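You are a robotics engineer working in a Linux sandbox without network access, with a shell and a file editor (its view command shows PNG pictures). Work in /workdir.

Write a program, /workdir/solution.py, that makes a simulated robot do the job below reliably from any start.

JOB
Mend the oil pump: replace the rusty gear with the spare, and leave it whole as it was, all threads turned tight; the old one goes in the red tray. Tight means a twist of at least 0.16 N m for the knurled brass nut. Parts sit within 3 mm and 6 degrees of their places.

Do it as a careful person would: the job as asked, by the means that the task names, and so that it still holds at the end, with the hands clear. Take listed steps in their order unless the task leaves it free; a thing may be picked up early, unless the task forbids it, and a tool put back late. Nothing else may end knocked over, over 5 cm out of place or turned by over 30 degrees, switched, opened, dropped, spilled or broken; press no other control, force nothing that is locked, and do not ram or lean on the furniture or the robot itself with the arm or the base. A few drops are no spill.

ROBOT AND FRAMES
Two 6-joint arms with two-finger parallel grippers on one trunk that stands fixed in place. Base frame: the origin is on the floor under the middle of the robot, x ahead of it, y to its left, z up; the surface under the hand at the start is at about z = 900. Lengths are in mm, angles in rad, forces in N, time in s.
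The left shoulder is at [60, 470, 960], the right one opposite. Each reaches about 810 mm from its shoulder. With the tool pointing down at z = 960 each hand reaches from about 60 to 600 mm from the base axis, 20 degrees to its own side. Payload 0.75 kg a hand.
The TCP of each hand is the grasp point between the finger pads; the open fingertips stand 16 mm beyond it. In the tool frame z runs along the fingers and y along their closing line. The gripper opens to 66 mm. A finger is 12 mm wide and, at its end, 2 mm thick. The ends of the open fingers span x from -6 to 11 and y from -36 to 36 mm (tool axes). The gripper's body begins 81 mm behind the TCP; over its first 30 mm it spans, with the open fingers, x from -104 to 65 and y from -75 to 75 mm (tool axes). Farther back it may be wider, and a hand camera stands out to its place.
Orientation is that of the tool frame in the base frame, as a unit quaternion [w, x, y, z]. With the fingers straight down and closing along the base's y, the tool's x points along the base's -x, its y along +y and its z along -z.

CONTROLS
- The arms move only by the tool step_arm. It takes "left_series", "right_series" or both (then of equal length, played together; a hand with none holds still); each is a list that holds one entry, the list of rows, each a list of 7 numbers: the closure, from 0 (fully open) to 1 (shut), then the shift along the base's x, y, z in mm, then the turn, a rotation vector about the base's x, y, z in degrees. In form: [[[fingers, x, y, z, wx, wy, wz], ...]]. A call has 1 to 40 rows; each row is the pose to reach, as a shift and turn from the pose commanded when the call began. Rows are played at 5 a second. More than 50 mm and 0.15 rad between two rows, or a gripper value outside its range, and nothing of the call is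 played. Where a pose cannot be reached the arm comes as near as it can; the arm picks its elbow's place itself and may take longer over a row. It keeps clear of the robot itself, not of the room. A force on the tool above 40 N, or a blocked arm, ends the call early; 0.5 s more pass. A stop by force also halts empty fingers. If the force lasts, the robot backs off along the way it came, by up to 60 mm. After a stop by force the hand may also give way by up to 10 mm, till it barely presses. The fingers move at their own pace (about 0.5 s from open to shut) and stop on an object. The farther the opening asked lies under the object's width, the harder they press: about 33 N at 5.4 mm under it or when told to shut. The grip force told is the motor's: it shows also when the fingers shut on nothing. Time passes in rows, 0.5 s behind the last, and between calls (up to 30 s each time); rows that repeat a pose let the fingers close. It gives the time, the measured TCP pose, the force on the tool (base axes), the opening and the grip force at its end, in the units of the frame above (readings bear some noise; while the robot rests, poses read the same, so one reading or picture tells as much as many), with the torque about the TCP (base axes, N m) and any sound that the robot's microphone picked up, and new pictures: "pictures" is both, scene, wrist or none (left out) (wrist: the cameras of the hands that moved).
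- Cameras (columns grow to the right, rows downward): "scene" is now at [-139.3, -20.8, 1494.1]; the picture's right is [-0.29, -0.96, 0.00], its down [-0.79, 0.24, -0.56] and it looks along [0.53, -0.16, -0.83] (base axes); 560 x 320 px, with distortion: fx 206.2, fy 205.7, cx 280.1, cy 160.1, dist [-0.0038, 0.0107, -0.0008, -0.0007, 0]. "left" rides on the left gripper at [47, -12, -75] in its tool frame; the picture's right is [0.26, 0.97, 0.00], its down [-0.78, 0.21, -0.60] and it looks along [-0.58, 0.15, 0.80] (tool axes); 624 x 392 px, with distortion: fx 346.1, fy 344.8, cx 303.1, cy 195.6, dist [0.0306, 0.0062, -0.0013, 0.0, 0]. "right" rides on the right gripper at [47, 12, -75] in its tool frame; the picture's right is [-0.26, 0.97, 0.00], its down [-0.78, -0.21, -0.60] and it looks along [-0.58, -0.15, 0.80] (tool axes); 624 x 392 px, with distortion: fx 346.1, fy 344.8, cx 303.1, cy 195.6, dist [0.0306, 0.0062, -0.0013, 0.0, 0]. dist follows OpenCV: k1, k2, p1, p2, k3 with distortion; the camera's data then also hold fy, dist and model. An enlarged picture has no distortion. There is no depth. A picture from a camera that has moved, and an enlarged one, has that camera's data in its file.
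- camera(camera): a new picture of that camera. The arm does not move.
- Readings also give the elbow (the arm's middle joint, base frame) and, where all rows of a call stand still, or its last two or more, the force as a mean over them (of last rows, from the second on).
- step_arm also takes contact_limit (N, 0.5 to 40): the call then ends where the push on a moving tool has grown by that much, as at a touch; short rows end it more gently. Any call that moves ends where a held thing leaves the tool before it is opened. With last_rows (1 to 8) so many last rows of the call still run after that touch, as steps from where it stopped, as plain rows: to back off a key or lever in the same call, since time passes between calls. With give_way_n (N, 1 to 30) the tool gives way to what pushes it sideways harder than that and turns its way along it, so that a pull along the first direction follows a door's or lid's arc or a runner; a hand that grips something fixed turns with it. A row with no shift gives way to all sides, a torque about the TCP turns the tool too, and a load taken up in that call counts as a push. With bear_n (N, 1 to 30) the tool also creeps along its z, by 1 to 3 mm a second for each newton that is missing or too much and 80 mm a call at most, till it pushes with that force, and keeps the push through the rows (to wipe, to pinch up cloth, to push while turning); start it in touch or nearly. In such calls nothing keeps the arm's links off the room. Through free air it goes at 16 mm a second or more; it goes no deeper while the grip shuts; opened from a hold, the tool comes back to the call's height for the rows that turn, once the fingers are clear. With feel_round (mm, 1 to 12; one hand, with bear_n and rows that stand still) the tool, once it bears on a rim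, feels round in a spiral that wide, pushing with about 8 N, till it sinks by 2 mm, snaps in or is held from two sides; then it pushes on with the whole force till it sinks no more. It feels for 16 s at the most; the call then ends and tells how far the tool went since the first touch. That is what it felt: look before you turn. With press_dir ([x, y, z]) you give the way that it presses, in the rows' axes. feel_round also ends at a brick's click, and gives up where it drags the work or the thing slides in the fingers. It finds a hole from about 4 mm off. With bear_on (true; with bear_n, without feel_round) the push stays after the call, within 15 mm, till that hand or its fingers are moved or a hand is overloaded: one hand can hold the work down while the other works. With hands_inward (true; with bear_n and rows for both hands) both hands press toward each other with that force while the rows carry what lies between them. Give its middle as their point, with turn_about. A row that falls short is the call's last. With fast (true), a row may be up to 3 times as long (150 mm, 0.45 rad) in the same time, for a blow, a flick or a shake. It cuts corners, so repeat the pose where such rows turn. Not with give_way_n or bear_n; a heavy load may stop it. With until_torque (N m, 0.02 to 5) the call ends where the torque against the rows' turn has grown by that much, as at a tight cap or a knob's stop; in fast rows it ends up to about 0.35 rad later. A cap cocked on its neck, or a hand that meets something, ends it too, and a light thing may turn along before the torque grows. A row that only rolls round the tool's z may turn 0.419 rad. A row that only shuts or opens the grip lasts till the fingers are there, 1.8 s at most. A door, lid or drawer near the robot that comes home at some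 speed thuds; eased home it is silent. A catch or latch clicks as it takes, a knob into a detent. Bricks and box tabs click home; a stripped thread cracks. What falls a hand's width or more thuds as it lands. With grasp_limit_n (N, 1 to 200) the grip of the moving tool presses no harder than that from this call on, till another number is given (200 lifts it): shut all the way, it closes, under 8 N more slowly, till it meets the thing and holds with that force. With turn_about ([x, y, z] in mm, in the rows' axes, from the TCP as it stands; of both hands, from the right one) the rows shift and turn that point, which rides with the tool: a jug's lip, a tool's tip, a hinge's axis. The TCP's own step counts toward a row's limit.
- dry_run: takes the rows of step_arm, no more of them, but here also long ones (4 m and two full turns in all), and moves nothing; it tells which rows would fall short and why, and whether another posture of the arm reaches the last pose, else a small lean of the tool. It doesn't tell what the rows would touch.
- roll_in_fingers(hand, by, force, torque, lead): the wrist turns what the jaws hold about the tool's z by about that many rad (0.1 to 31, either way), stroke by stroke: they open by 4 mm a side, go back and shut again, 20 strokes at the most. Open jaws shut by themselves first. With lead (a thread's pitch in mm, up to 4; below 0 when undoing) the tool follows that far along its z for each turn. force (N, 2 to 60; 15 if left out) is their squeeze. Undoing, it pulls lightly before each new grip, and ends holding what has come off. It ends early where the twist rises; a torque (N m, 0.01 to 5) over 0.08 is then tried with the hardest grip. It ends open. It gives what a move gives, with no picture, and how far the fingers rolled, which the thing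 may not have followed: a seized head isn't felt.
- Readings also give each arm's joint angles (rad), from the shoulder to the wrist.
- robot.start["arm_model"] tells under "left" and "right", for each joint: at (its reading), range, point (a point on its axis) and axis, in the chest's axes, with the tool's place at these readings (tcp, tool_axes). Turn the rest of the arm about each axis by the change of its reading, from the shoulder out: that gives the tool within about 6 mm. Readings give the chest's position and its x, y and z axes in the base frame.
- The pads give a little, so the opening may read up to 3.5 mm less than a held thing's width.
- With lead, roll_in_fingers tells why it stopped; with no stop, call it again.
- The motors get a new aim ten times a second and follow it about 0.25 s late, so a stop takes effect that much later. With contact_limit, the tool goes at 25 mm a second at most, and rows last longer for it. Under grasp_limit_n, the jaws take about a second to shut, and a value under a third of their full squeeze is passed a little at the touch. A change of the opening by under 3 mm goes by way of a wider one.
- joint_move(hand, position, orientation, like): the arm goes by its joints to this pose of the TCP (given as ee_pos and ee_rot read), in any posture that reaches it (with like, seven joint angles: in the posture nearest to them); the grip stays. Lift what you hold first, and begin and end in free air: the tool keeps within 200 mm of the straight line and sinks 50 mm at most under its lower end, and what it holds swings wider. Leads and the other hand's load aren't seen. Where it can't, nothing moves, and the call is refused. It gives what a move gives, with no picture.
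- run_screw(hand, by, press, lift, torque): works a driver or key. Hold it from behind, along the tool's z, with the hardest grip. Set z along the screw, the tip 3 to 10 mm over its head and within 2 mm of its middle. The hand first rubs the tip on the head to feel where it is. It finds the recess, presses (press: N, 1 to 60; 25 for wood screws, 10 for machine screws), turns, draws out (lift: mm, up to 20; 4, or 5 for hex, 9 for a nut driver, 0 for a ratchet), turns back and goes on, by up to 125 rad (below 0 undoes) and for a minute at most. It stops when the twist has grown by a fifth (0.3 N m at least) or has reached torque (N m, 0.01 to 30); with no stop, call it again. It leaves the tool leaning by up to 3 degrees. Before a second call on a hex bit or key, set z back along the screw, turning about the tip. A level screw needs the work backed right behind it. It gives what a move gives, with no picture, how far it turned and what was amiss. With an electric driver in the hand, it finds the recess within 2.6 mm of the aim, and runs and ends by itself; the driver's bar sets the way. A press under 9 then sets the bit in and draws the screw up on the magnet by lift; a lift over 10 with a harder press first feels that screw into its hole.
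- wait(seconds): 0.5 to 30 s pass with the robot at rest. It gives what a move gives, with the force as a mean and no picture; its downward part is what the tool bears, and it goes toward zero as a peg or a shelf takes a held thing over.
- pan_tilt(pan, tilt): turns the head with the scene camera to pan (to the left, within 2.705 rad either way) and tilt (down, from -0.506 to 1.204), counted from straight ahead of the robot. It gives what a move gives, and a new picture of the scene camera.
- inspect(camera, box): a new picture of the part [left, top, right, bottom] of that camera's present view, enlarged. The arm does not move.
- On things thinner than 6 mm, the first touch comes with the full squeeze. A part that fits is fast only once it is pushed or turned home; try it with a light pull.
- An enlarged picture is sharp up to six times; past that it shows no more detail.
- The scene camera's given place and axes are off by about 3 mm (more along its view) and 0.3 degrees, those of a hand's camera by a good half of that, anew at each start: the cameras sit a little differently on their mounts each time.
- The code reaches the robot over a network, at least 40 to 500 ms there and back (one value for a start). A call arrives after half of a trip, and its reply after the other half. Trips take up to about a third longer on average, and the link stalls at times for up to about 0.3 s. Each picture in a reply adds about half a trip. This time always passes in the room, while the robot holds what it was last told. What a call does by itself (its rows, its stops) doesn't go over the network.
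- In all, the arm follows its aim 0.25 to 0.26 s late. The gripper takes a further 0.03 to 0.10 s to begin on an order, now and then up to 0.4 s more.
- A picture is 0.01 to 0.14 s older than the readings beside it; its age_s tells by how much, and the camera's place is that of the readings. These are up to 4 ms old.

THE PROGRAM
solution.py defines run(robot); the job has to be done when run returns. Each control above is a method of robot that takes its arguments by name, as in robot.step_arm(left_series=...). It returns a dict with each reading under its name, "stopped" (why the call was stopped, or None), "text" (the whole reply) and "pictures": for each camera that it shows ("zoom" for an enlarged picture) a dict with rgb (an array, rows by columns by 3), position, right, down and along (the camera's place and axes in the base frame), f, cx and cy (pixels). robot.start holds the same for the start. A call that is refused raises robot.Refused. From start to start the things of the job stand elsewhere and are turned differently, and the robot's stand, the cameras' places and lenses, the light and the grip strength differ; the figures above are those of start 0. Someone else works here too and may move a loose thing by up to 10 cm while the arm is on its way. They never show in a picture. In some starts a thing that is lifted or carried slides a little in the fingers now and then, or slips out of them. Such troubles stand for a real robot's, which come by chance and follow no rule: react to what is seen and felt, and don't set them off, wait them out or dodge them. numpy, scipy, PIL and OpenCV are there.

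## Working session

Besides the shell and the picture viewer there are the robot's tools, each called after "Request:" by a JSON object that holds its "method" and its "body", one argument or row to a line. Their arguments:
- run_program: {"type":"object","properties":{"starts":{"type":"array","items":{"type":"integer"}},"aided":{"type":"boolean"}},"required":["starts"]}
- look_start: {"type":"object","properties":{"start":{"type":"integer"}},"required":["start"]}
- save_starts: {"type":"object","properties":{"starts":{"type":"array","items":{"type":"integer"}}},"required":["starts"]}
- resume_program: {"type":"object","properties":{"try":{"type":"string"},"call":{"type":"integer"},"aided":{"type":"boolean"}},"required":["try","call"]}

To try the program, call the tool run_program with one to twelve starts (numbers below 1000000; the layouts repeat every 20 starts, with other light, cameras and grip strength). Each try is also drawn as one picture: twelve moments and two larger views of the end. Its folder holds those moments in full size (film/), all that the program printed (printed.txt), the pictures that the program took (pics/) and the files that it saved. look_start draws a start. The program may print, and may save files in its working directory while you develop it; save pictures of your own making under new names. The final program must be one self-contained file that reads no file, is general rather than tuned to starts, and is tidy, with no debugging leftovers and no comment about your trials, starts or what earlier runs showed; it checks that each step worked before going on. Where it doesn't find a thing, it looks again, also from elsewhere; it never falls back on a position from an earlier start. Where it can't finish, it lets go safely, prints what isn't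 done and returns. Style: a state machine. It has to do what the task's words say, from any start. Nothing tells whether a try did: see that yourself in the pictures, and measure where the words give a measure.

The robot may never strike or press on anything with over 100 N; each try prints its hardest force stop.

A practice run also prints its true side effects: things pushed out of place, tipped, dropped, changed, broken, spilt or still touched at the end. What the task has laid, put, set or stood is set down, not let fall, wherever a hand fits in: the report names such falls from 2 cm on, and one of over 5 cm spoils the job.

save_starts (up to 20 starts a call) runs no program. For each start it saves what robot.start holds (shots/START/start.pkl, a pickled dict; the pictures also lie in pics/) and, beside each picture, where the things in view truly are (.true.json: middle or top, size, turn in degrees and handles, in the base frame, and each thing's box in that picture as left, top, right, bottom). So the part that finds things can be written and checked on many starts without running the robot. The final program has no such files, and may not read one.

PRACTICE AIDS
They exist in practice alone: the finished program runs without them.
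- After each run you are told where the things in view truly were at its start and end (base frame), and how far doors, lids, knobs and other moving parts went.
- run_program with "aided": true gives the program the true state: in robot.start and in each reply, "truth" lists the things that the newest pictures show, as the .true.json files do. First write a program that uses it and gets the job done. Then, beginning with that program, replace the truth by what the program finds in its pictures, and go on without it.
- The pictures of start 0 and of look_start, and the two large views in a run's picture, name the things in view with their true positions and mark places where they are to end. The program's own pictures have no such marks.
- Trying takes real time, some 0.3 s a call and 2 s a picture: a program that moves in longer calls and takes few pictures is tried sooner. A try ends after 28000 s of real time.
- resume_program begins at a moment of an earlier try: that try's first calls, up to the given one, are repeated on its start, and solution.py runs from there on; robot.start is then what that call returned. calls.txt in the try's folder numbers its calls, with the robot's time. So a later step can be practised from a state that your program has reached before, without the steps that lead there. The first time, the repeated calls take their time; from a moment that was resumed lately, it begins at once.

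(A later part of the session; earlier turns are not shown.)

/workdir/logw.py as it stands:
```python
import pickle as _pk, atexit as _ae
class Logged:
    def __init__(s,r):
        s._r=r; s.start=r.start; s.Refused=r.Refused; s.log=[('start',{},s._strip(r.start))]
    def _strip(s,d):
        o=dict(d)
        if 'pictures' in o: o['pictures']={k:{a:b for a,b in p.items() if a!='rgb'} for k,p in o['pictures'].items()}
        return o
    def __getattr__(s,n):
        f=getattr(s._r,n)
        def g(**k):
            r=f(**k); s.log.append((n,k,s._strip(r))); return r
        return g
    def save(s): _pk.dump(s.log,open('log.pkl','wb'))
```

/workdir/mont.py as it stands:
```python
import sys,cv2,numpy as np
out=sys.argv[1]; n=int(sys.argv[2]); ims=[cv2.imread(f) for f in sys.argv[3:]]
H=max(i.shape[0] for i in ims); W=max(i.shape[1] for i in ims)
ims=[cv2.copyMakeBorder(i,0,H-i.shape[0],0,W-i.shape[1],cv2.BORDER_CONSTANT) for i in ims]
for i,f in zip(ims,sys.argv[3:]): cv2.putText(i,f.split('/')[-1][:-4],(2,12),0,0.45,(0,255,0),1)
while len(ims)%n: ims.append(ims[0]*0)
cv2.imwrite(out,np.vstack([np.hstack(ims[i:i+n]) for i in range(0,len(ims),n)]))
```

```bash
cd /workdir; ls runs/004_start0; cat > kin.py <<'E'
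import numpy as np
from scipy.spatial.transform import Rotation as Ro
def q2R(q): return Ro.from_quat([q[1],q[2],q[3],q[0]]).as_matrix()
IDX=[0,1,3,4,5,6]
class Kin:
    def __init__(s,start,hand):
        m=start['arm_model'][hand]; c=np.array([0,0,960.])
        s.at=np.array(m['at'])[IDX]; s.pt=np.array(m['point'])[IDX]+c; s.ax=np.array(m['axis'])[IDX]
        s.ax/=np.linalg.norm(s.ax,axis=1)[:,None]
        s.tcp=np.array(m['tcp'])+c; s.R=Ro.from_matrix(np.array(m['tool_axes']).T).as_matrix()
    def fk(s,q):
        R=np.eye(3); t=np.zeros(3); ax=[];pt=[]
        for i in range(6):
            ax.append(R@s.ax[i]); pt.append(R@s.pt[i]+t)
            Q=Ro.from_rotvec(s.ax[i]*(q[i]-s.at[i])).as_matrix()
            t=t+R@(s.pt[i]-Q@s.pt[i]); R=R@Q
        p=R@s.tcp+t; ax=np.array(ax); pt=np.array(pt)
        return p,R@s.R,np.vstack([np.cross(ax,p-pt).T,ax.T])
    def ik(s,p,R,q):
        q=np.array(q,float)
        for _ in range(30):
            a,A,J=s.fk(q); e=np.r_[p-a,Ro.from_matrix(R@A.T).as_rotvec()]
            d=np.linalg.solve(J,e); q+=d*min(1,0.2/max(abs(d).max(),1e-9))
            if abs(d).max()<1e-7: break
        return q
E
cat > an1.py <<'E'
import pickle,sys
from kin import *
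import matplotlib
E
cat > an1.py <<'E'
import pickle,sys
from kin import *
np.set_printoptions(precision=2,suppress=True,linewidth=200)
L=pickle.load(open(sys.argv[1]+'/log.pkl','rb'))
K=Kin(L[0][2],'right')
rows=[]
for n,k,r in L[1:]:
    if n=='dry_run': continue
    if n=='joint_move': cp=np.array(k['position'],float); cR=q2R(k['orientation'])
    if n=='step_arm':
        w=k['right_series'][0][-1]; cp=cp+w[1:4]; cR=Ro.from_rotvec(w[4:],degrees=True).as_matrix()@cR
    q=np.array(r['right_joint angles'])[IDX]
    p,R,J=K.fk(q); qc=K.ik(cp,cR,q)
    J2=J.copy(); J2[:3]/=1000
    tau=J2.T@np.r_[r['right_wrist_force'],r['right_torque']]
    rows.append((qc,q,tau))
    if len(rows)<50: print(n[:4],r['t'],'fkerr',p-r['right_ee_pos'],'c-q mrad',(qc-q)*1000,'tau',tau)
A=np.array(rows)
for j in range(6):
    for a in range(3):
        B=A[a*47:(a+1)*47]
        x=B[:,0,j]-B[:,1,j]; y=B[:,2,j]; c=np.polyfit(y,x,1)
        print(j,'mrad per Nm, off',c*1000,'res',(np.std(x-np.polyval(c,y))*1000).round(2),'range',np.percentile(x,[0,10,90,100])*1000,np.percentile(y,[0,10,90,100]))
E
python3 an1.py runs/004_start0
```

```text
calls.txt
film
film.png
log.pkl
pics
printed.txt
solution.py
join 1.3 fkerr [-0.58 -0.21 -0.29] c-q mrad [  5.25  -6.97 -14.82   0.66  -8.13  -0.38] tau [-0.46  1.63  3.61 -0.26  2.5   0.02]
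wait 3.1 fkerr [-0.26  0.02  0.02] c-q mrad [  3.25  -8.97 -10.82  -1.34  -6.13  -0.38] tau [ 0.02  1.    2.97 -0.06  2.26  0.  ]
step 5.0 fkerr [-0.12  0.12  0.25] c-q mrad [  2.17  -5.98 -17.82  -0.97   2.98  -2.65] tau [0.36 1.05 3.24 0.25 2.37 0.06]
wait 8.8 fkerr [-0.3  -0.06  0.34] c-q mrad [  2.17  -5.98 -16.82  -0.97   2.98  -2.65] tau [-0.39  0.82  2.52 -0.11  1.83 -0.02]
step 10.7 fkerr [-0.05 -0.3   0.15] c-q mrad [-1.55 -4.02 -6.66 -3.61 -2.45  0.03] tau [-0.3  -1.25  0.19 -0.05  0.98 -0.03]
step 12.6 fkerr [-0.25  0.02  0.6 ] c-q mrad [  0.72 -33.73   4.6   -1.67  -9.26  -2.37] tau [ 0.01 -1.04 -4.06  0.01 -3.01 -0.02]
step 14.5 fkerr [0.45 0.08 0.25] c-q mrad [  2.12 -21.34 -10.91   0.76  -0.05   2.  ] tau [-0.19  0.37 -0.82 -0.17 -0.84 -0.  ]
step 16.4 fkerr [-0.14  0.33 -0.27] c-q mrad [  5.42 -26.25  -8.36  -7.92   4.35   7.  ] tau [ 0.37 -0.94 -3.85  0.2  -2.83 -0.05]
step 18.2 fkerr [-0.34 -0.01 -0.15] c-q mrad [  2.81  -6.43 -15.17  -0.33   0.06  -2.51] tau [-0.04 -0.01  0.53  0.09  0.65  0.02]
step 20.1 fkerr [ 0.04 -0.06  0.41] c-q mrad [ -0.01  -5.33 -15.49   1.71   0.83   5.51] tau [ 0.08  1.17  3.63 -0.04  2.67  0.01]
step 22.0 fkerr [ 0.22  0.27 -0.3 ] c-q mrad [ -2.75  -7.9  -13.98   3.37  -0.55   0.84] tau [0.53 1.7  3.92 0.16 2.78 0.  ]
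step 23.9 fkerr [ 0.06 -0.01 -0.27] c-q mrad [ -1.58 -18.62  -6.06   5.32  -0.67   0.33] tau [0.2  0.5  1.   0.01 0.59 0.02]
wait 27.8 fkerr [-0.35  0.12 -0.54] c-q mrad [ -1.58 -18.62  -6.06   3.32  -1.67   0.33] tau [ 0.28  0.78  1.23 -0.01  0.63  0.01]
step 29.6 fkerr [-0.43  0.49  0.16] c-q mrad [ -4.4  -35.24   1.82   4.32  -1.68  -3.8 ] tau [-0.06 -0.56 -3.76 -0.01 -2.98 -0.02]
step 31.5 fkerr [-0.16  0.2   0.08] c-q mrad [  0.37 -11.    -7.42   0.68  -1.88   1.1 ] tau [0.36 2.1  4.12 0.09 2.92 0.02]
step 33.4 fkerr [ 0.06 -0.56 -0.12] c-q mrad [  1.93  -4.55 -20.12  -6.58   5.99  -6.6 ] tau [-0.33  2.14  3.95  0.02  3.06 -0.02]
step 35.3 fkerr [ 0.37 -0.39 -0.49] c-q mrad [  2.4  -12.87  -4.5   -1.71   1.73   2.99] tau [ 0.46 -1.64 -1.94  0.2  -1.11 -0.06]
step 37.2 fkerr [-0.18  0.42 -0.38] c-q mrad [ -4.71   0.37 -30.52   5.43   9.93   4.44] tau [-0.06  1.36  2.85 -0.07  3.03  0.01]
step 39.1 fkerr [-0.06 -0.23 -0.32] c-q mrad [ -2.17 -43.21  15.49   3.7   -9.99   6.29] tau [ 0.49 -1.98 -3.69  0.07 -3.64  0.02]
step 40.9 fkerr [-0.2   0.33 -0.28] c-q mrad [ -0.54 -38.14   5.49  -1.48  -6.73   1.12] tau [-0.24 -1.42 -4.25 -0.19 -3.65  0.02]
step 42.8 fkerr [-0.45  0.31  0.23] c-q mrad [  0.92 -30.81  -3.81  -5.77   2.57   3.31] tau [ 0.19 -0.36 -3.83  0.14 -3.75 -0.05]
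wait 46.7 fkerr [-0.47  0.3   0.25] c-q mrad [  0.92 -28.81  -5.81  -5.77   2.57   3.31] tau [ 0.16 -0.47 -3.23  0.1  -3.04 -0.06]
step 48.6 fkerr [-0.09  0.24 -0.21] c-q mrad [  0.95 -34.17   1.75  -2.42  -4.45  -4.84] tau [ 0.22 -0.58 -3.92  0.15 -3.57  0.  ]
step 50.4 fkerr [0.1  0.11 0.09] c-q mrad [ -2.39  -7.71 -13.84   4.98   3.91   4.28] tau [ 0.21  0.03  0.82 -0.    0.86  0.03]
step 52.3 fkerr [0.   0.03 0.37] c-q mrad [ -1.56 -28.86  10.99   2.18 -10.79   4.15] tau [ 0.17 -1.11 -3.   -0.02 -2.39  0.01]
step 54.2 fkerr [ 0.22 -0.31  0.24] c-q mrad [  0.84  -9.05 -15.57  -0.23   3.61  -0.77] tau [-0.14  2.45  4.   -0.17  2.65  0.04]
step 56.1 fkerr [ 0.23 -0.09 -0.31] c-q mrad [  0.14 -30.51  -7.69   6.06   1.2    2.53] tau [-0.09 -0.89 -3.89 -0.1  -3.4   0.03]
step 58.0 fkerr [-0.04 -0.34 -0.36] c-q mrad [  1.74 -35.01   0.98  -4.33  -5.57  -4.52] tau [ 0.25 -0.7  -4.15  0.18 -3.53 -0.03]
step 59.9 fkerr [-0.28  0.19  0.22] c-q mrad [  2.41 -33.1   -0.84  -2.75  -0.14   6.05] tau [ 0.1  -1.26 -4.31  0.13 -3.35 -0.04]
step 61.7 fkerr [-0.04 -0.36  0.38] c-q mrad [  0.65 -30.35  -6.08   1.21   2.4    1.18] tau [ 0.05 -0.88 -4.09  0.09 -3.25 -0.04]
wait 65.6 fkerr [-0.04 -0.43 -0.1 ] c-q mrad [  0.65 -29.35  -8.08   1.21   2.4    1.18] tau [-0.26 -0.5  -3.18 -0.07 -2.63 -0.05]
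step 67.5 fkerr [ 0.15  0.32 -0.43] c-q mrad [  3.26 -28.79  -9.01  -6.8   -2.18  -1.02] tau [ 0.07  1.42  0.12  0.11 -0.7   0.  ]
step 69.3 fkerr [ 0.27 -0.31  0.21] c-q mrad [ -0.    -2.17 -23.73   3.15   8.79   4.44] tau [-0.15  1.63  3.76 -0.13  2.61  0.05]
step 71.2 fkerr [-0.31  0.46  0.21] c-q mrad [  2.69 -12.89  -1.48  -1.45  -0.8    6.27] tau [-0.15 -1.46 -1.98  0.02 -0.95 -0.03]
step 73.1 fkerr [ 0.05 -0.16  0.51] c-q mrad [ -2.33  -5.31 -17.97   3.48   5.11  -1.95] tau [0.26 1.75 3.78 0.04 2.57 0.03]
step 75.0 fkerr [-0.22  0.34 -0.51] c-q mrad [ -6.69 -35.12   2.05   8.94  -4.02  -0.77] tau [-0.44 -0.5  -3.83 -0.2  -3.31  0.02]
step 76.9 fkerr [-0.08 -0.24  0.14] c-q mrad [  4.33 -27.67  -8.69   0.33  -0.46   9.31] tau [-0.55 -0.32 -3.84 -0.28 -3.15 -0.  ]
step 78.8 fkerr [-0.04 -0.37  0.11] c-q mrad [  2.3  -32.1  -15.88  -2.36   0.43   3.57] tau [-0.02  2.25  1.12  0.02 -0.45 -0.02]
step 80.6 fkerr [-0.05 -0.05 -0.28] c-q mrad [ -0.19   1.5  -30.    -3.71  12.51   1.19] tau [ 0.32  1.37  3.82  0.14  2.89 -0.02]
wait 84.5 fkerr [ 0.11 -0.06 -0.19] c-q mrad [ -0.19  -5.5  -18.    -1.71   1.51   1.19] tau [ 0.41  1.64  3.76  0.23  2.68 -0.02]
step 86.4 fkerr [-0.05  0.17 -0.63] c-q mrad [  1.84   0.04 -28.66  -4.4    9.03  -1.72] tau [0.1  1.35 3.56 0.13 2.71 0.01]
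step 88.3 fkerr [-0.16  0.23  0.33] c-q mrad [  1.67 -30.46  -7.58   4.16   2.21   1.2 ] tau [-0.36 -0.74 -3.97 -0.16 -3.41 -0.02]
step 90.1 fkerr [ 0.06 -0.38 -0.17] c-q mrad [  3.38 -32.51  -3.27  -2.59   3.25  -3.63] tau [-0.12 -0.88 -3.7   0.09 -3.25 -0.04]
step 92.0 fkerr [ 0.33 -0.14  0.65] c-q mrad [  3.14 -31.74   2.9   -4.28  -3.7    0.4 ] tau [ 0.05 -0.84 -3.79  0.03 -2.82 -0.  ]
step 93.9 fkerr [ 0.15  0.07 -0.4 ] c-q mrad [ -2.89 -30.58  -3.59   0.59   0.7    3.64] tau [ 0.06 -0.54 -3.74 -0.01 -2.9   0.01]
step 95.8 fkerr [ 0.2  -0.21 -0.56] c-q mrad [ -0.45 -36.36   2.92   4.46   0.91   7.5 ] tau [-0.25 -0.26 -3.56 -0.16 -3.12 -0.01]
step 97.6 fkerr [ 0.28 -0.36 -0.15] c-q mrad [  1.6  -16.99  -9.89  -0.42  -5.08  -4.28] tau [-0.23  0.7   1.59 -0.1   1.13  0.01]
join 99.6 fkerr [-0.49  0.4   0.25] c-q mrad [ -2.27 -24.07   5.12  -4.37  -5.95   2.93] tau [-0.11 -0.37 -3.11  0.05 -1.69 -0.  ]
wait 101.5 fkerr [0.57 0.15 0.01] c-q mrad [ -0.27 -23.07   2.12  -1.37  -4.95   2.93] tau [ 0.23  0.03 -2.52  0.25 -1.54  0.03]
0 mrad per Nm, off [-1.26  0.58] res 2.5 range [-6.69 -2.54  3.25  5.42] [-0.55 -0.34  0.37  0.53]
0 mrad per Nm, off [-7.15 -0.48] res 2.56 range [-5.96 -4.1   4.    6.52] [-0.62 -0.27  0.28  0.42]
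0 mrad per Nm, off [-2.02 -0.46] res 2.39 range [-6.15 -3.85  2.22  3.96] [-0.71 -0.45  0.33  0.56]
1 mrad per Nm, off [  7.03 -21.19] res 9.9 range [-43.21 -35.06  -4.34   1.5 ] [-1.98 -1.26  1.72  2.45]
1 mrad per Nm, off [  7.  -14.1] res 7.73 range [-24.07 -22.22  -1.93   0.3 ] [-0.78 -0.33  0.77  1.07]
1 mrad per Nm, off [  4.47 -24.04] res 10.24 range [-40.98 -38.23  -3.05  -0.46] [-1.87 -1.74  2.23  2.79]
2 mrad per Nm, off [-2.38 -9.65] res 6.12 range [-30.52 -18.85   2.91  15.49] [-4.31 -4.01  3.8   4.12]
2 mrad per Nm, off [-3.05 -7.63] res 2.61 range [-18.42 -16.13   1.4    5.12] [-3.13 -2.85  2.53  3.28]
2 mrad per Nm, off [-1.59 -6.9 ] res 10.09 range [-28.19 -24.3    4.21  28.25] [-4.87 -4.6   3.94  4.33]
3 mrad per Nm, off [-13.95  -0.01] res 3.3 range [-7.92 -4.95  4.67  8.94] [-0.28 -0.17  0.17  0.25]
3 mrad per Nm, off [-1.77 -0.75] res 3.31 range [-7.69 -5.35  2.5   7.19] [-0.22 -0.15  0.17  0.25]
3 mrad per Nm, off [-10.41  -0.22] res 3.4 range [-8.56 -4.57  5.35  7.42] [-0.31 -0.19  0.12  0.28]
4 mrad per Nm, off [0.76 0.55] res 4.58 range [-10.79  -6.37   5.46  12.51] [-3.75 -3.46  2.74  3.06]
4 mrad per Nm, off [1.42 0.5 ] res 3.33 range [-8.3  -5.25  3.93  8.72] [-1.76 -1.67  1.3   1.5 ]
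4 mrad per Nm, off [ 0.52 -1.33] res 6.62 range [-21.99  -8.33   8.04  11.34] [-4.41 -4.12  3.23  3.59]
5 mrad per Nm, off [-15.22   1.05] res 3.55 range [-6.6  -3.7   6.14  9.31] [-0.06 -0.04  0.03  0.06]
5 mrad per Nm, off [33.16  0.07] res 3.54 range [-8.99 -3.43  4.83  7.63] [-0.04 -0.02  0.03  0.08]
5 mrad per Nm, off [-13.48   0.07] res 3.37 range [-5.51 -4.27  4.85  6.45] [-0.09 -0.04  0.03  0.05]
```

```bash
cd /workdir; cat logw.py > solution.py; cat >> solution.py <<'E'
import numpy as np
from scipy.spatial.transform import Rotation as Ro
def q2R(q): return Ro.from_quat([q[1],q[2],q[3],q[0]]).as_matrix()
def R2q(R):
    q=Ro.from_matrix(R).as_quat(); return [q[3],q[0],q[1],q[2]]
D=np.diag([-1.,1,-1])
def rot(ax,d): return Ro.from_euler(ax,d,degrees=True).as_matrix()
def run(robot):
    robot=Logged(robot)
    try: main(robot)
    finally: robot.save()
def main(robot):
    t=[t for t in robot.start['truth'] if t['name']=='oil pump body'][0]
    c=np.array(t['centre'])
    p=robot.start['pictures']['scene']
    d=c-p['position']; u=p['cx']+p['f']*(d@p['right'])/(d@p['along']); v=p['cy']+p['f']*(d@p['down'])/(d@p['along'])
    robot.joint_move(hand='right',position=[250,-330,1120],orientation=R2q(D))
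    robot.joint_move(hand='left',position=[250,330,1120],orientation=R2q(D))
    robot.inspect(camera='scene',box=[int(u-46),int(v-26),int(u+47),int(v+27)])
    for P,R in [([0,0,130],D),([10,0,95],D),([0,0,100],rot('z',45)@D),([0,0,100],rot('z',90)@D),([0,0,100],rot('z',135)@D),([0,0,100],rot('z',-45)@D),
                ([-30,0,100],rot('y',-20)@D),([-50,-30,90],rot('z',40)@rot('y',-30)@D),([-60,-40,130],D),([-60,40,130],D),([40,-50,130],D)]:
        robot.joint_move(hand='right',position=list(c+P),orientation=R2q(R))
        robot.wait(seconds=1.5)
        robot.camera(camera='right')
    robot.joint_move(hand='right',position=list(c+[0,0,90]),orientation=R2q(D))
    for g in (0,.3,.6,.8,1):
        robot.step_arm(right_series=[[[g,0,0,0,0,0,0]]*4],pictures='wrist')
    robot.inspect(camera='right',box=[200,40,420,178])
    robot.joint_move(hand='right',position=list(c+[0,0,110]),orientation=R2q(D))
    for i in range(5): robot.wait(seconds=.5)
    for ax,n in ((1,16),(2,10),(3,24)):
      for sg in (1,-1):
        for i in range(n):
            w=[1,0,0,0,0,0,0]; w[ax]=sg*(1. if ax==3 else .7)
            robot.step_arm(right_series=[[w]])
        for i in range(2): robot.wait(seconds=2)
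E
```

```text
(no output)
```

Request:
{"method": "run_program", "body": {
  "starts": [3,12],
  "aided": true
}}

```text
start 3: the program ran to its end; ended at 174 s after 161 calls; force stops 0; side effects: none; picture: runs/005_start3/film.png
truly, at the start (base frame, mm): oil pump body middle [362.0, -137.0, 932.0], turned -112.0 degrees; splined driving gear middle [369.0, -120.0, 952.0], turned -112.0 degrees; spare middle [396.0, 144.0, 924.0], turned -142.0 degrees; pump cover middle [362.0, -137.0, 957.0], turned -112.0 degrees; knurled brass nut middle [348.0, -75.0, 962.0], turned -112.0 degrees; knurled brass nut middle [415.0, -102.0, 962.0], turned -112.0 degrees; knurled brass nut middle [309.0, -171.0, 962.0], turned -112.0 degrees; knurled brass nut middle [375.0, -199.0, 962.0], turned -112.0 degrees; red tray top [510.0, 83.0, 904.0], turned -92.0 degrees; spare part block middle [335.0, 50.0, 909.0], turned -90.0 degrees; pliers handle middle [491.0, -112.0, 906.0], turned to -0.0 degrees (shut 0.0, open 14.0); red tray middle [510.0, 83.0, 915.0], turned -92.0 degrees; circlip pliers middle [521.0, -131.0, 905.0], turned -90.0 degrees; neutral switch middle [589.0, -196.0, 910.0], turned -135.0 degrees; breather middle [592.0, -217.0, 907.0], turned 37.0 degrees; washer middle [590.0, -238.0, 901.0], turned -90.0 degrees
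truly, at the end (base frame, mm): oil pump body middle [362.0, -137.0, 932.0], turned -112.0 degrees; splined driving gear middle [369.0, -120.0, 952.0], turned -112.0 degrees; spare middle [396.0, 144.0, 924.0], turned -142.0 degrees; pump cover middle [362.0, -137.0, 957.0], turned -112.0 degrees; knurled brass nut middle [348.0, -75.0, 962.0], turned -112.0 degrees; knurled brass nut middle [415.0, -102.0, 962.0], turned -112.0 degrees; knurled brass nut middle [309.0, -171.0, 962.0], turned -112.0 degrees; knurled brass nut middle [375.0, -199.0, 962.0], turned -112.0 degrees; red tray top [510.0, 83.0, 904.0], turned -92.0 degrees; pliers handle middle [491.0, -112.0, 906.0], turned to -0.0 degrees (shut 0.0, open 14.0); circlip pliers middle [521.0, -131.0, 905.0], turned -90.0 degrees; spare part block middle [335.0, 50.0, 909.0], turned -90.0 degrees; inspection cover middle [350.0, 410.0, 904.0], turned -90.0 degrees; neutral switch middle [589.0, -196.0, 910.0], turned -135.0 degrees; pump ring gear middle [616.0, -146.0, 907.0], turned -95.0 degrees; red tray middle [510.0, 83.0, 915.0], turned -92.0 degrees
truly, parts that move: pliers handle turns from 0 (shut) to 14 (open) degrees: -0 at the start, -0 to -0 on the way, -0 at the end

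start 12: the program ran to its end; ended at 167 s after 161 calls; force stops 0; side effects: none; picture: runs/005_start12/film.png
truly, at the start (base frame, mm): oil pump body middle [376.0, -130.0, 932.0], turned -83.0 degrees; splined driving gear middle [374.0, -112.0, 952.0], turned -83.0 degrees; spare middle [511.0, -37.0, 924.0], turned 48.0 degrees; pump cover middle [376.0, -130.0, 957.0], turned -83.0 degrees; knurled brass nut middle [334.0, -83.0, 962.0], turned -83.0 degrees; knurled brass nut middle [406.0, -74.0, 962.0], turned -83.0 degrees; knurled brass nut middle [346.0, -186.0, 962.0], turned -83.0 degrees; knurled brass nut middle [418.0, -178.0, 962.0], turned -83.0 degrees; red tray top [552.0, 113.0, 904.0], turned -89.0 degrees; spare part block middle [373.0, 129.0, 909.0], turned -75.0 degrees; pliers handle middle [541.0, -62.0, 906.0], turned to -0.0 degrees (shut 0.0, open 14.0); red tray middle [552.0, 113.0, 915.0], turned -89.0 degrees; circlip pliers middle [571.0, -81.0, 905.0], turned -90.0 degrees; neutral switch middle [639.0, -146.0, 910.0], turned -135.0 degrees; breather middle [642.0, -167.0, 907.0], turned 37.0 degrees; washer middle [640.0, -188.0, 901.0], turned -90.0 degrees
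truly, at the end (base frame, mm): oil pump body middle [376.0, -130.0, 932.0], turned -83.0 degrees; splined driving gear middle [374.0, -112.0, 952.0], turned -83.0 degrees; spare middle [511.0, -37.0, 924.0], turned 48.0 degrees; pump cover middle [376.0, -130.0, 957.0], turned -83.0 degrees; knurled brass nut middle [334.0, -83.0, 962.0], turned -83.0 degrees; knurled brass nut middle [406.0, -74.0, 962.0], turned -83.0 degrees; knurled brass nut middle [346.0, -186.0, 962.0], turned -83.0 degrees; knurled brass nut middle [418.0, -178.0, 962.0], turned -83.0 degrees; red tray top [552.0, 113.0, 904.0], turned -89.0 degrees; pliers handle middle [541.0, -62.0, 906.0], turned to -0.0 degrees (shut 0.0, open 14.0); circlip pliers middle [571.0, -81.0, 905.0], turned -90.0 degrees; inspection cover middle [400.0, 460.0, 904.0], turned -90.0 degrees; spare part block middle [373.0, 129.0, 909.0], turned -75.0 degrees; washer middle [640.0, -188.0, 901.0], turned -90.0 degrees; pump ring gear middle [666.0, -96.0, 907.0], turned -95.0 degrees; red tray middle [552.0, 113.0, 915.0], turned -89.0 degrees
truly, parts that move: pliers handle turns from 0 (shut) to 14 (open) degrees: -0 at the start, -0 to -0 on the way, -0 at the end
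```

```bash
cd /workdir; P=runs/005_start3/pics; ls $P | grep png | tr '\n' ' '; python3 mont.py v/a.png 3 $(ls $P/*.png | tail -n +4 | head -12); python3 mont.py v/b.png 3 $(ls $P/*.png | tail -n 6); cat > an2.py <<'E'
import pickle,sys
from kin import *
np.set_printoptions(precision=1,suppress=True,linewidth=200)
L=pickle.load(open(sys.argv[1]+'/log.pkl','rb'))
K=Kin(L[0][2],'right')
for i,(n,k,r) in enumerate(L):
    if 't' not in r or i==0: continue
    if n=='joint_move' and k['hand']=='right': cp=np.array(k['position'],float); cR=q2R(k['orientation'])
    if n=='step_arm':
        w=k['right_series'][0][-1]; cp=cp+w[1:4]; cR=Ro.from_rotvec(w[4:],degrees=True).as_matrix()@cR
    q=np.array(r['right_joint angles'])[IDX]
    p,R,J=K.fk(q); qc=K.ik(cp,cR,q)
    if i==44: p0=cp.copy(); q0=q
    if i>=44 and (i%2==0 or n=='wait'): print(n[:4],r['t'],cp-p0,r['right_ee_pos']-p0,'c-q',(qc-q)*1000,'q',(q-q0)*1000,r['right_wrist_force'])
E
python3 an2.py runs/005_start3
```

```text
000_left.png 000_right.png 000_scene.png 003_zoom.png 007_right.png 011_right.png 014_right.png 018_right.png 022_right.png 026_right.png 029_right.png 033_right.png 036_right.png 040_right.png 044_right.png 046_right.png 047_right.png 048_right.png 050_right.png 051_right.png 052_zoom.png join 55.0 [0. 0. 0.] [-1.8 -0.6 -7. ] c-q [ -4.1  -4.5 -18.5   2.7   5.9  -0.8] q [0. 0. 0. 0. 0. 0.] [-7.4, -7.4, -4.7]
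wait 56.1 [0. 0. 0.] [-1.8 -0.6 -6.7] c-q [ -4.1  -4.5 -16.5   2.7   5.9  -0.8] q [ 0.  0. -2.  0.  0.  0.] [-7.6, -7.5, -3.9]
wait 57.2 [0. 0. 0.] [-1.7 -0.5 -6.6] c-q [ -4.1  -4.5 -14.5   2.7   3.9  -0.8] q [ 0.  0. -4.  0.  2.  0.] [-6.5, -7.7, -4.4]
wait 58.3 [0. 0. 0.] [-1.6 -0.4 -6.5] c-q [ -4.1  -4.5 -14.5   2.7   3.9  -0.8] q [ 0.  0. -4.  0.  2.  0.] [-6.4, -7.0, -3.3]
wait 59.4 [0. 0. 0.] [-1.4 -0.6 -6.5] c-q [ -4.1  -4.5 -14.5   2.7   3.9  -0.8] q [ 0.  0. -4.  0.  2.  0.] [-5.8, -6.6, -3.9]
wait 60.5 [0. 0. 0.] [-1.4 -0.6 -6.5] c-q [ -4.1  -4.5 -12.5   2.7   3.9  -0.8] q [ 0.  0. -6.  0.  2.  0.] [-6.2, -5.5, -3.7]
step 61.3 [0.7 0.  0. ] [-1.3 -0.6 -6.4] c-q [ -5.2  -2.6 -15.2   2.7   4.8  -2. ] q [ 0.  0. -6.  0.  2.  0.] [-2.7, -4.7, -1.3]
step 63.0 [2.1 0.  0. ] [ 0.3 -1.  -7. ] c-q [ -2.5  -3.  -19.7   2.7   6.6   0.7] q [-5.  4. -7.  0.  2. -5.] [-6.6, -8.2, -4.2]
step 64.6 [3.5 0.  0. ] [ 1.1 -1.7 -6.3] c-q [ -2.8   0.7 -21.3   2.7   6.5   0.4] q [ -7.   4. -11.   0.   4.  -7.] [-6.8, -7.9, -3.7]
step 66.2 [4.9 0.  0. ] [ 2.4 -1.8 -6.9] c-q [ -3.1   1.4 -25.9   2.6   8.4  -0.8] q [ -9.   7. -12.   0.   4.  -8.] [-6.9, -7.5, -4.3]
step 67.8 [6.3 0.  0. ] [ 4.5 -2.1 -6.8] c-q [ -0.3   0.1 -22.5   2.6   7.3   0.9] q [-14.  12. -21.   0.   7. -12.] [-5.7, -6.1, -2.4]
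step 69.5 [7.7 0.  0. ] [ 5.6 -1.6 -7.2] c-q [ -2.6  -0.2 -24.2   2.6   9.2   0.6] q [-14.  16. -25.   0.   7. -14.] [-7.9, -8.0, -4.3]
step 71.1 [9.1 0.  0. ] [ 7.  -1.9 -7.1] c-q [ -0.8   0.6 -24.9   2.6   7.2   1.4] q [-18.  19. -30.   0.  11. -17.] [-6.9, -8.8, -4.3]
step 72.7 [10.5  0.   0. ] [ 8.7 -0.5 -6.7] c-q [ -3.1  -2.6 -16.7   2.6   6.2  -0.9] q [-18.  26. -44.   0.  14. -17.] [-8.4, -9.2, -5.3]
wait 76.1 [11.2  0.   0. ] [ 9.4 -0.4 -6.4] c-q [ -4.2  -4.7 -16.6   2.6   5.2  -2. ] q [-18.  30. -47.   0.  16. -17.] [-6.8, -6.2, -3.5]
wait 78.9 [11.2  0.   0. ] [ 9.7 -0.3 -6.2] c-q [ -3.2  -4.7 -14.6   2.6   3.2  -2. ] q [-19.  30. -49.   0.  18. -17.] [-5.8, -5.7, -3.1]
step 79.7 [10.5  0.   0. ] [ 9.7 -0.3 -6.2] c-q [ -2.1  -6.6 -11.7   2.6   2.2  -0.9] q [-19.  30. -49.   0.  18. -17.] [-5.5, -5.1, -2.2]
step 81.4 [9.1 0.  0. ] [ 9.8 -0.3 -6.2] c-q [  0.2 -10.4  -3.9   2.6   0.2   1.4] q [-19.  30. -51.   0.  18. -17.] [0.4, 0.2, 1.0]
step 83.0 [7.7 0.  0. ] [ 9.7 -0.3 -6.3] c-q [  2.4 -14.2   1.8   2.6  -1.8   3.6] q [-19.  30. -51.   0.  18. -17.] [1.2, 1.2, 2.0]
step 84.7 [6.3 0.  0. ] [ 8.1 -0.8 -9.2] c-q [  3.7 -17.9  -3.5   2.6   0.3   5.9] q [-18.  30. -40.   0.  14. -17.] [7.1, 5.9, 4.1]
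step 86.3 [4.9 0.  0. ] [  6.8  -1.  -12. ] c-q [  3.9 -21.6  -7.9   2.6   1.4   6.2] q [-16.  30. -30.   0.  11. -15.] [6.6, 7.2, 3.9]
step 88.1 [3.5 0.  0. ] [  5.2  -0.2 -13.3] c-q [  1.2 -25.3  -7.3   2.7   1.5   5.4] q [-11.  30. -25.   0.   9. -12.] [8.1, 9.0, 3.6]
step 89.7 [2.1 0.  0. ] [  4.4   0.  -13.9] c-q [  1.5 -27.   -3.7   2.7   1.6   5.7] q [ -9.  28. -23.   0.   7. -10.] [6.2, 6.0, 0.9]
step 91.3 [0.7 0.  0. ] [  2.1  -0.4 -14.9] c-q [  1.8 -27.6  -9.2   2.7   2.8   5. ] q [ -7.  25. -12.   0.   4.  -7.] [9.8, 10.6, 3.1]
wait 94.7 [0. 0. 0.] [  1.8  -0.5 -14.7] c-q [  0.9 -27.5  -9.5   2.7   1.9   6.2] q [-5. 23. -9.  0.  4. -7.] [8.0, 9.0, 2.4]
wait 97.3 [0. 0. 0.] [  1.6  -0.6 -14.5] c-q [  0.9 -25.5  -9.5   2.7   1.9   6.2] q [-5. 21. -9.  0.  4. -7.] [6.1, 7.5, 1.6]
step 98.2 [0.  0.7 0. ] [  0.8   0.3 -14.3] c-q [  1.  -23.5 -12.5   2.7   2.9   5.2] q [-4. 21. -9.  0.  4. -5.] [2.6, 1.9, -1.2]
step 99.8 [0.  2.1 0. ] [ -0.1   1.2 -13. ] c-q [  1.1 -19.4 -15.6   2.7   3.9   3.3] q [ -2.  21. -12.   0.   5.  -1.] [-3.7, -3.0, -4.1]
step 101.4 [0.  3.5 0. ] [ -0.2   2.3 -11.5] c-q [ -0.9 -15.4 -15.7   2.7   3.9   4.4] q [  2.  21. -18.   0.   7.   0.] [-3.5, -3.9, -5.4]
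step 103.1 [0.  4.9 0. ] [-0.9  3.7 -9.9] c-q [ -1.8 -11.3 -16.8   2.7   4.    2.4] q [  5.  21. -23.   0.   9.   4.] [-4.6, -5.4, -4.9]
step 104.7 [0.  6.3 0. ] [-0.8  4.5 -7.5] c-q [  0.3  -7.2 -14.    2.7   1.1   2.5] q [  5.  21. -32.   0.  14.   6.] [-5.5, -7.8, -4.5]
wait 108.1 [0. 7. 0.] [-0.5  4.7 -7.2] c-q [  1.3  -5.2 -16.2   2.7   2.2   3.5] q [  5.  21. -33.   0.  14.   6.] [-4.4, -5.2, -3.4]
wait 110.7 [0. 7. 0.] [-0.4  4.9 -7. ] c-q [  1.3  -5.2 -14.2   2.7   2.2   3.5] q [  5.  21. -35.   0.  14.   6.] [-4.3, -4.2, -2.8]
step 111.5 [0.  6.3 0. ] [-0.4  4.9 -7. ] c-q [  0.3  -7.2 -11.    2.7   1.1   2.5] q [  5.  21. -35.   0.  14.   6.] [-1.6, -2.2, -0.1]
step 113.1 [0.  4.9 0. ] [-0.3  5.  -7. ] c-q [ -1.8 -13.3  -4.8   2.7  -1.    0.4] q [  5.  23. -35.   0.  14.   6.] [-1.9, -1.6, -1.0]
step 114.8 [0.  3.5 0. ] [-0.5  4.9 -8.5] c-q [ -3.9 -17.4  -3.7   2.7  -0.1  -1.6] q [  5.  23. -30.   0.  11.   6.] [4.6, 6.0, 4.4]
step 116.4 [0.  2.1 0. ] [-0.2  3.3 -9.7] c-q [ -3.9 -19.4  -1.6   2.7  -2.1  -1.7] q [  3.  21. -26.   0.  11.   4.] [6.7, 6.9, 3.8]
step 118.0 [0.  0.7 0. ] [  0.4   2.5 -11.5] c-q [ -3.  -23.5  -2.5   2.7   1.9  -1.8] q [  0.  21. -19.   0.   5.   2.] [6.9, 7.0, 3.4]
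wait 121.5 [0. 0. 0.] [  0.    1.8 -12.1] c-q [ -4.1 -25.5  -2.5   2.7   0.9  -0.8] q [  0.  21. -16.   0.   5.   0.] [6.3, 7.5, 2.4]
wait 124.1 [0. 0. 0.] [  0.    1.6 -12.1] c-q [ -4.1 -23.5  -4.5   2.7   1.9  -0.8] q [  0.  19. -14.   0.   4.   0.] [5.3, 5.4, 1.9]
step 124.9 [0. 0. 1.] [ -0.1   1.6 -12. ] c-q [ -4.1 -23.3  -8.1   2.7   5.3  -0.8] q [  0.  19. -14.   0.   4.   0.] [3.9, 3.5, -0.4]
step 126.5 [0. 0. 3.] [ -0.5   0.8 -11.6] c-q [ -4.1 -22.8 -15.5   2.7   5.2  -0.8] q [  0.  19. -14.   0.  11.   0.] [2.2, 2.5, -2.6]
step 128.2 [0. 0. 5.] [ -0.9   0.2 -11.4] c-q [ -4.1 -21.3 -20.9   2.7   9.1  -0.8] q [  0.  18. -16.   0.  14.   0.] [-1.6, -0.4, -4.4]
step 129.8 [0. 0. 7.] [-0.8 -0.1 -9. ] c-q [ -2.1 -20.8 -23.5   2.7   9.1   0.2] q [ -2.  18. -21.   0.  21.  -1.] [-2.5, -1.8, -4.7]
step 131.4 [0. 0. 9.] [-0.5  0.  -5.1] c-q [ -2.1 -20.1 -19.1   2.7   5.1   0.2] q [ -2.  18. -33.   0.  32.  -1.] [-2.5, -2.7, -4.6]
step 133.0 [ 0.  0. 11.] [-0.9  0.  -3.7] c-q [ -2.1 -19.5 -20.8   2.7   9.1   0.2] q [ -2.  18. -39.   0.  35.  -1.] [-2.9, -2.6, -5.0]
step 134.7 [ 0.  0. 13.] [-1.  -0.3 -1.4] c-q [ -2.1 -16.7 -21.6   2.7   7.2   0.2] q [ -2.  16. -46.   0.  44.  -1.] [-2.3, -1.9, -4.4]
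step 136.3 [ 0.  0. 15.] [-0.4  0.   1.1] c-q [ -2.1 -15.9 -22.5   2.7   9.3   0.2] q [ -2.  16. -53.   0.  49.  -1.] [1.8, 0.7, -1.7]
step 137.9 [ 0.  0. 17.] [-0.5  0.2  5.9] c-q [ -2.1 -15.1 -15.5   2.7   4.4   0.2] q [ -2.  16. -68.   0.  61.  -1.] [-4.0, -5.0, -5.8]
step 139.6 [ 0.  0. 19.] [-0.2  0.   8.3] c-q [ -2.1 -14.2 -14.6   2.7   6.6   0.2] q [ -2.  16. -77.   0.  66.  -1.] [-4.8, -5.8, -4.6]
step 141.2 [ 0.  0. 21.] [-0.2  0.3 11.6] c-q [ -2.1 -13.2 -11.8   2.7   2.8   0.2] q [ -2.  16. -88.   0.  77.  -1.] [-6.1, -8.1, -5.1]
step 142.8 [ 0.  0. 23.] [ 0.2  0.4 15. ] c-q [ -2.1 -12.1  -8.1   2.7   1.1   0.2] q [  -2.   16. -100.    0.   86.   -1.] [-6.5, -6.9, -5.7]
wait 146.2 [ 0.  0. 24.] [-0.2  0.7 15.8] c-q [ -2.1 -13.6  -9.3   2.7   3.7   0.2] q [  -2.   18. -103.    0.   87.   -1.] [-5.9, -6.3, -4.5]
wait 148.8 [ 0.  0. 24.] [-0.1  0.8 16.1] c-q [ -2.1 -13.6  -7.3   2.7   3.7   0.2] q [  -2.   18. -105.    0.   87.   -1.] [-5.5, -5.3, -4.3]
step 149.6 [ 0.  0. 23.] [-0.1  0.8 16.1] c-q [ -2.1 -14.1  -3.1   2.7  -1.9   0.2] q [  -2.   18. -105.    0.   89.   -1.] [1.4, 2.0, 3.3]
step 151.2 [ 0.  0. 21.] [ 0.2  0.7 13.4] c-q [ -2.1 -15.2  -4.8   2.7  -0.2   0.2] q [ -2.  18. -95.   0.  80.  -1.] [3.0, 3.4, 3.1]
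step 152.9 [ 0.  0. 19.] [-0.1  0.5 10.9] c-q [ -2.1 -16.2  -3.6   2.7  -2.4   0.2] q [ -2.  18. -88.   0.  75.  -1.] [5.4, 5.3, 3.7]
step 154.5 [ 0.  0. 17.] [-0.2  0.5  7.4] c-q [ -2.1 -17.1  -8.5   2.7   0.4   0.2] q [ -2.  18. -75.   0.  65.  -1.] [6.9, 7.5, 4.4]
step 156.1 [ 0.  0. 15.] [-0.2  0.6  6.7] c-q [ -2.1 -15.9  -3.5   2.7  -2.7   0.2] q [ -2.  16. -72.   0.  61.  -1.] [6.9, 6.4, 4.5]
step 157.8 [ 0.  0. 13.] [-0.5  0.7  3.4] c-q [ -2.1 -16.7  -7.6   2.7   0.2   0.2] q [ -2.  16. -60.   0.  51.  -1.] [5.3, 5.3, 3.4]
step 159.4 [ 0.  0. 11.] [-0.2  0.7  1.5] c-q [ -2.1 -17.5  -5.8   2.7   0.1   0.2] q [ -2.  16. -54.   0.  44.  -1.] [7.0, 6.0, 3.3]
step 161.0 [0. 0. 9.] [0.7 1.  0.5] c-q [ -2.1 -18.1  -3.1   2.7   0.1   0.2] q [ -2.  16. -49.   0.  37.  -1.] [5.3, 5.9, 4.6]
step 162.6 [0. 0. 7.] [ 0.6  0.9 -2.6] c-q [ -2.1 -18.8  -5.5   2.7   2.1   0.2] q [ -2.  16. -39.   0.  28.  -1.] [3.4, 5.4, 2.7]
step 164.3 [0. 0. 5.] [ 0.5  0.6 -4. ] c-q [ -2.1 -17.3  -3.9   2.7  -1.9   0.2] q [ -2.  14. -33.   0.  25.  -1.] [3.7, 5.3, 2.7]
step 165.9 [0. 0. 3.] [ 0.2  0.3 -7.7] c-q [ -2.1 -17.8  -6.5   2.7   2.2   0.2] q [ -2.  14. -23.   0.  14.  -1.] [5.7, 6.2, 3.5]
step 167.5 [0. 0. 1.] [ 0.6  0.6 -8.4] c-q [ -2.1 -18.3  -4.1   2.7   0.3   0.2] q [ -2.  14. -18.   0.   9.  -1.] [5.7, 6.3, 4.1]
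wait 170.9 [0. 0. 0.] [  0.1   0.5 -10.5] c-q [ -2.1 -18.5  -7.5   2.7   1.9   0.2] q [ -2.  14. -11.   0.   4.  -1.] [5.8, 4.8, 3.6]
wait 173.5 [0. 0. 0.] [  0.    0.4 -10.6] c-q [ -2.1 -16.5  -9.5   2.7   1.9   0.2] q [-2. 12. -9.  0.  4. -1.] [3.7, 2.7, 2.3]
```

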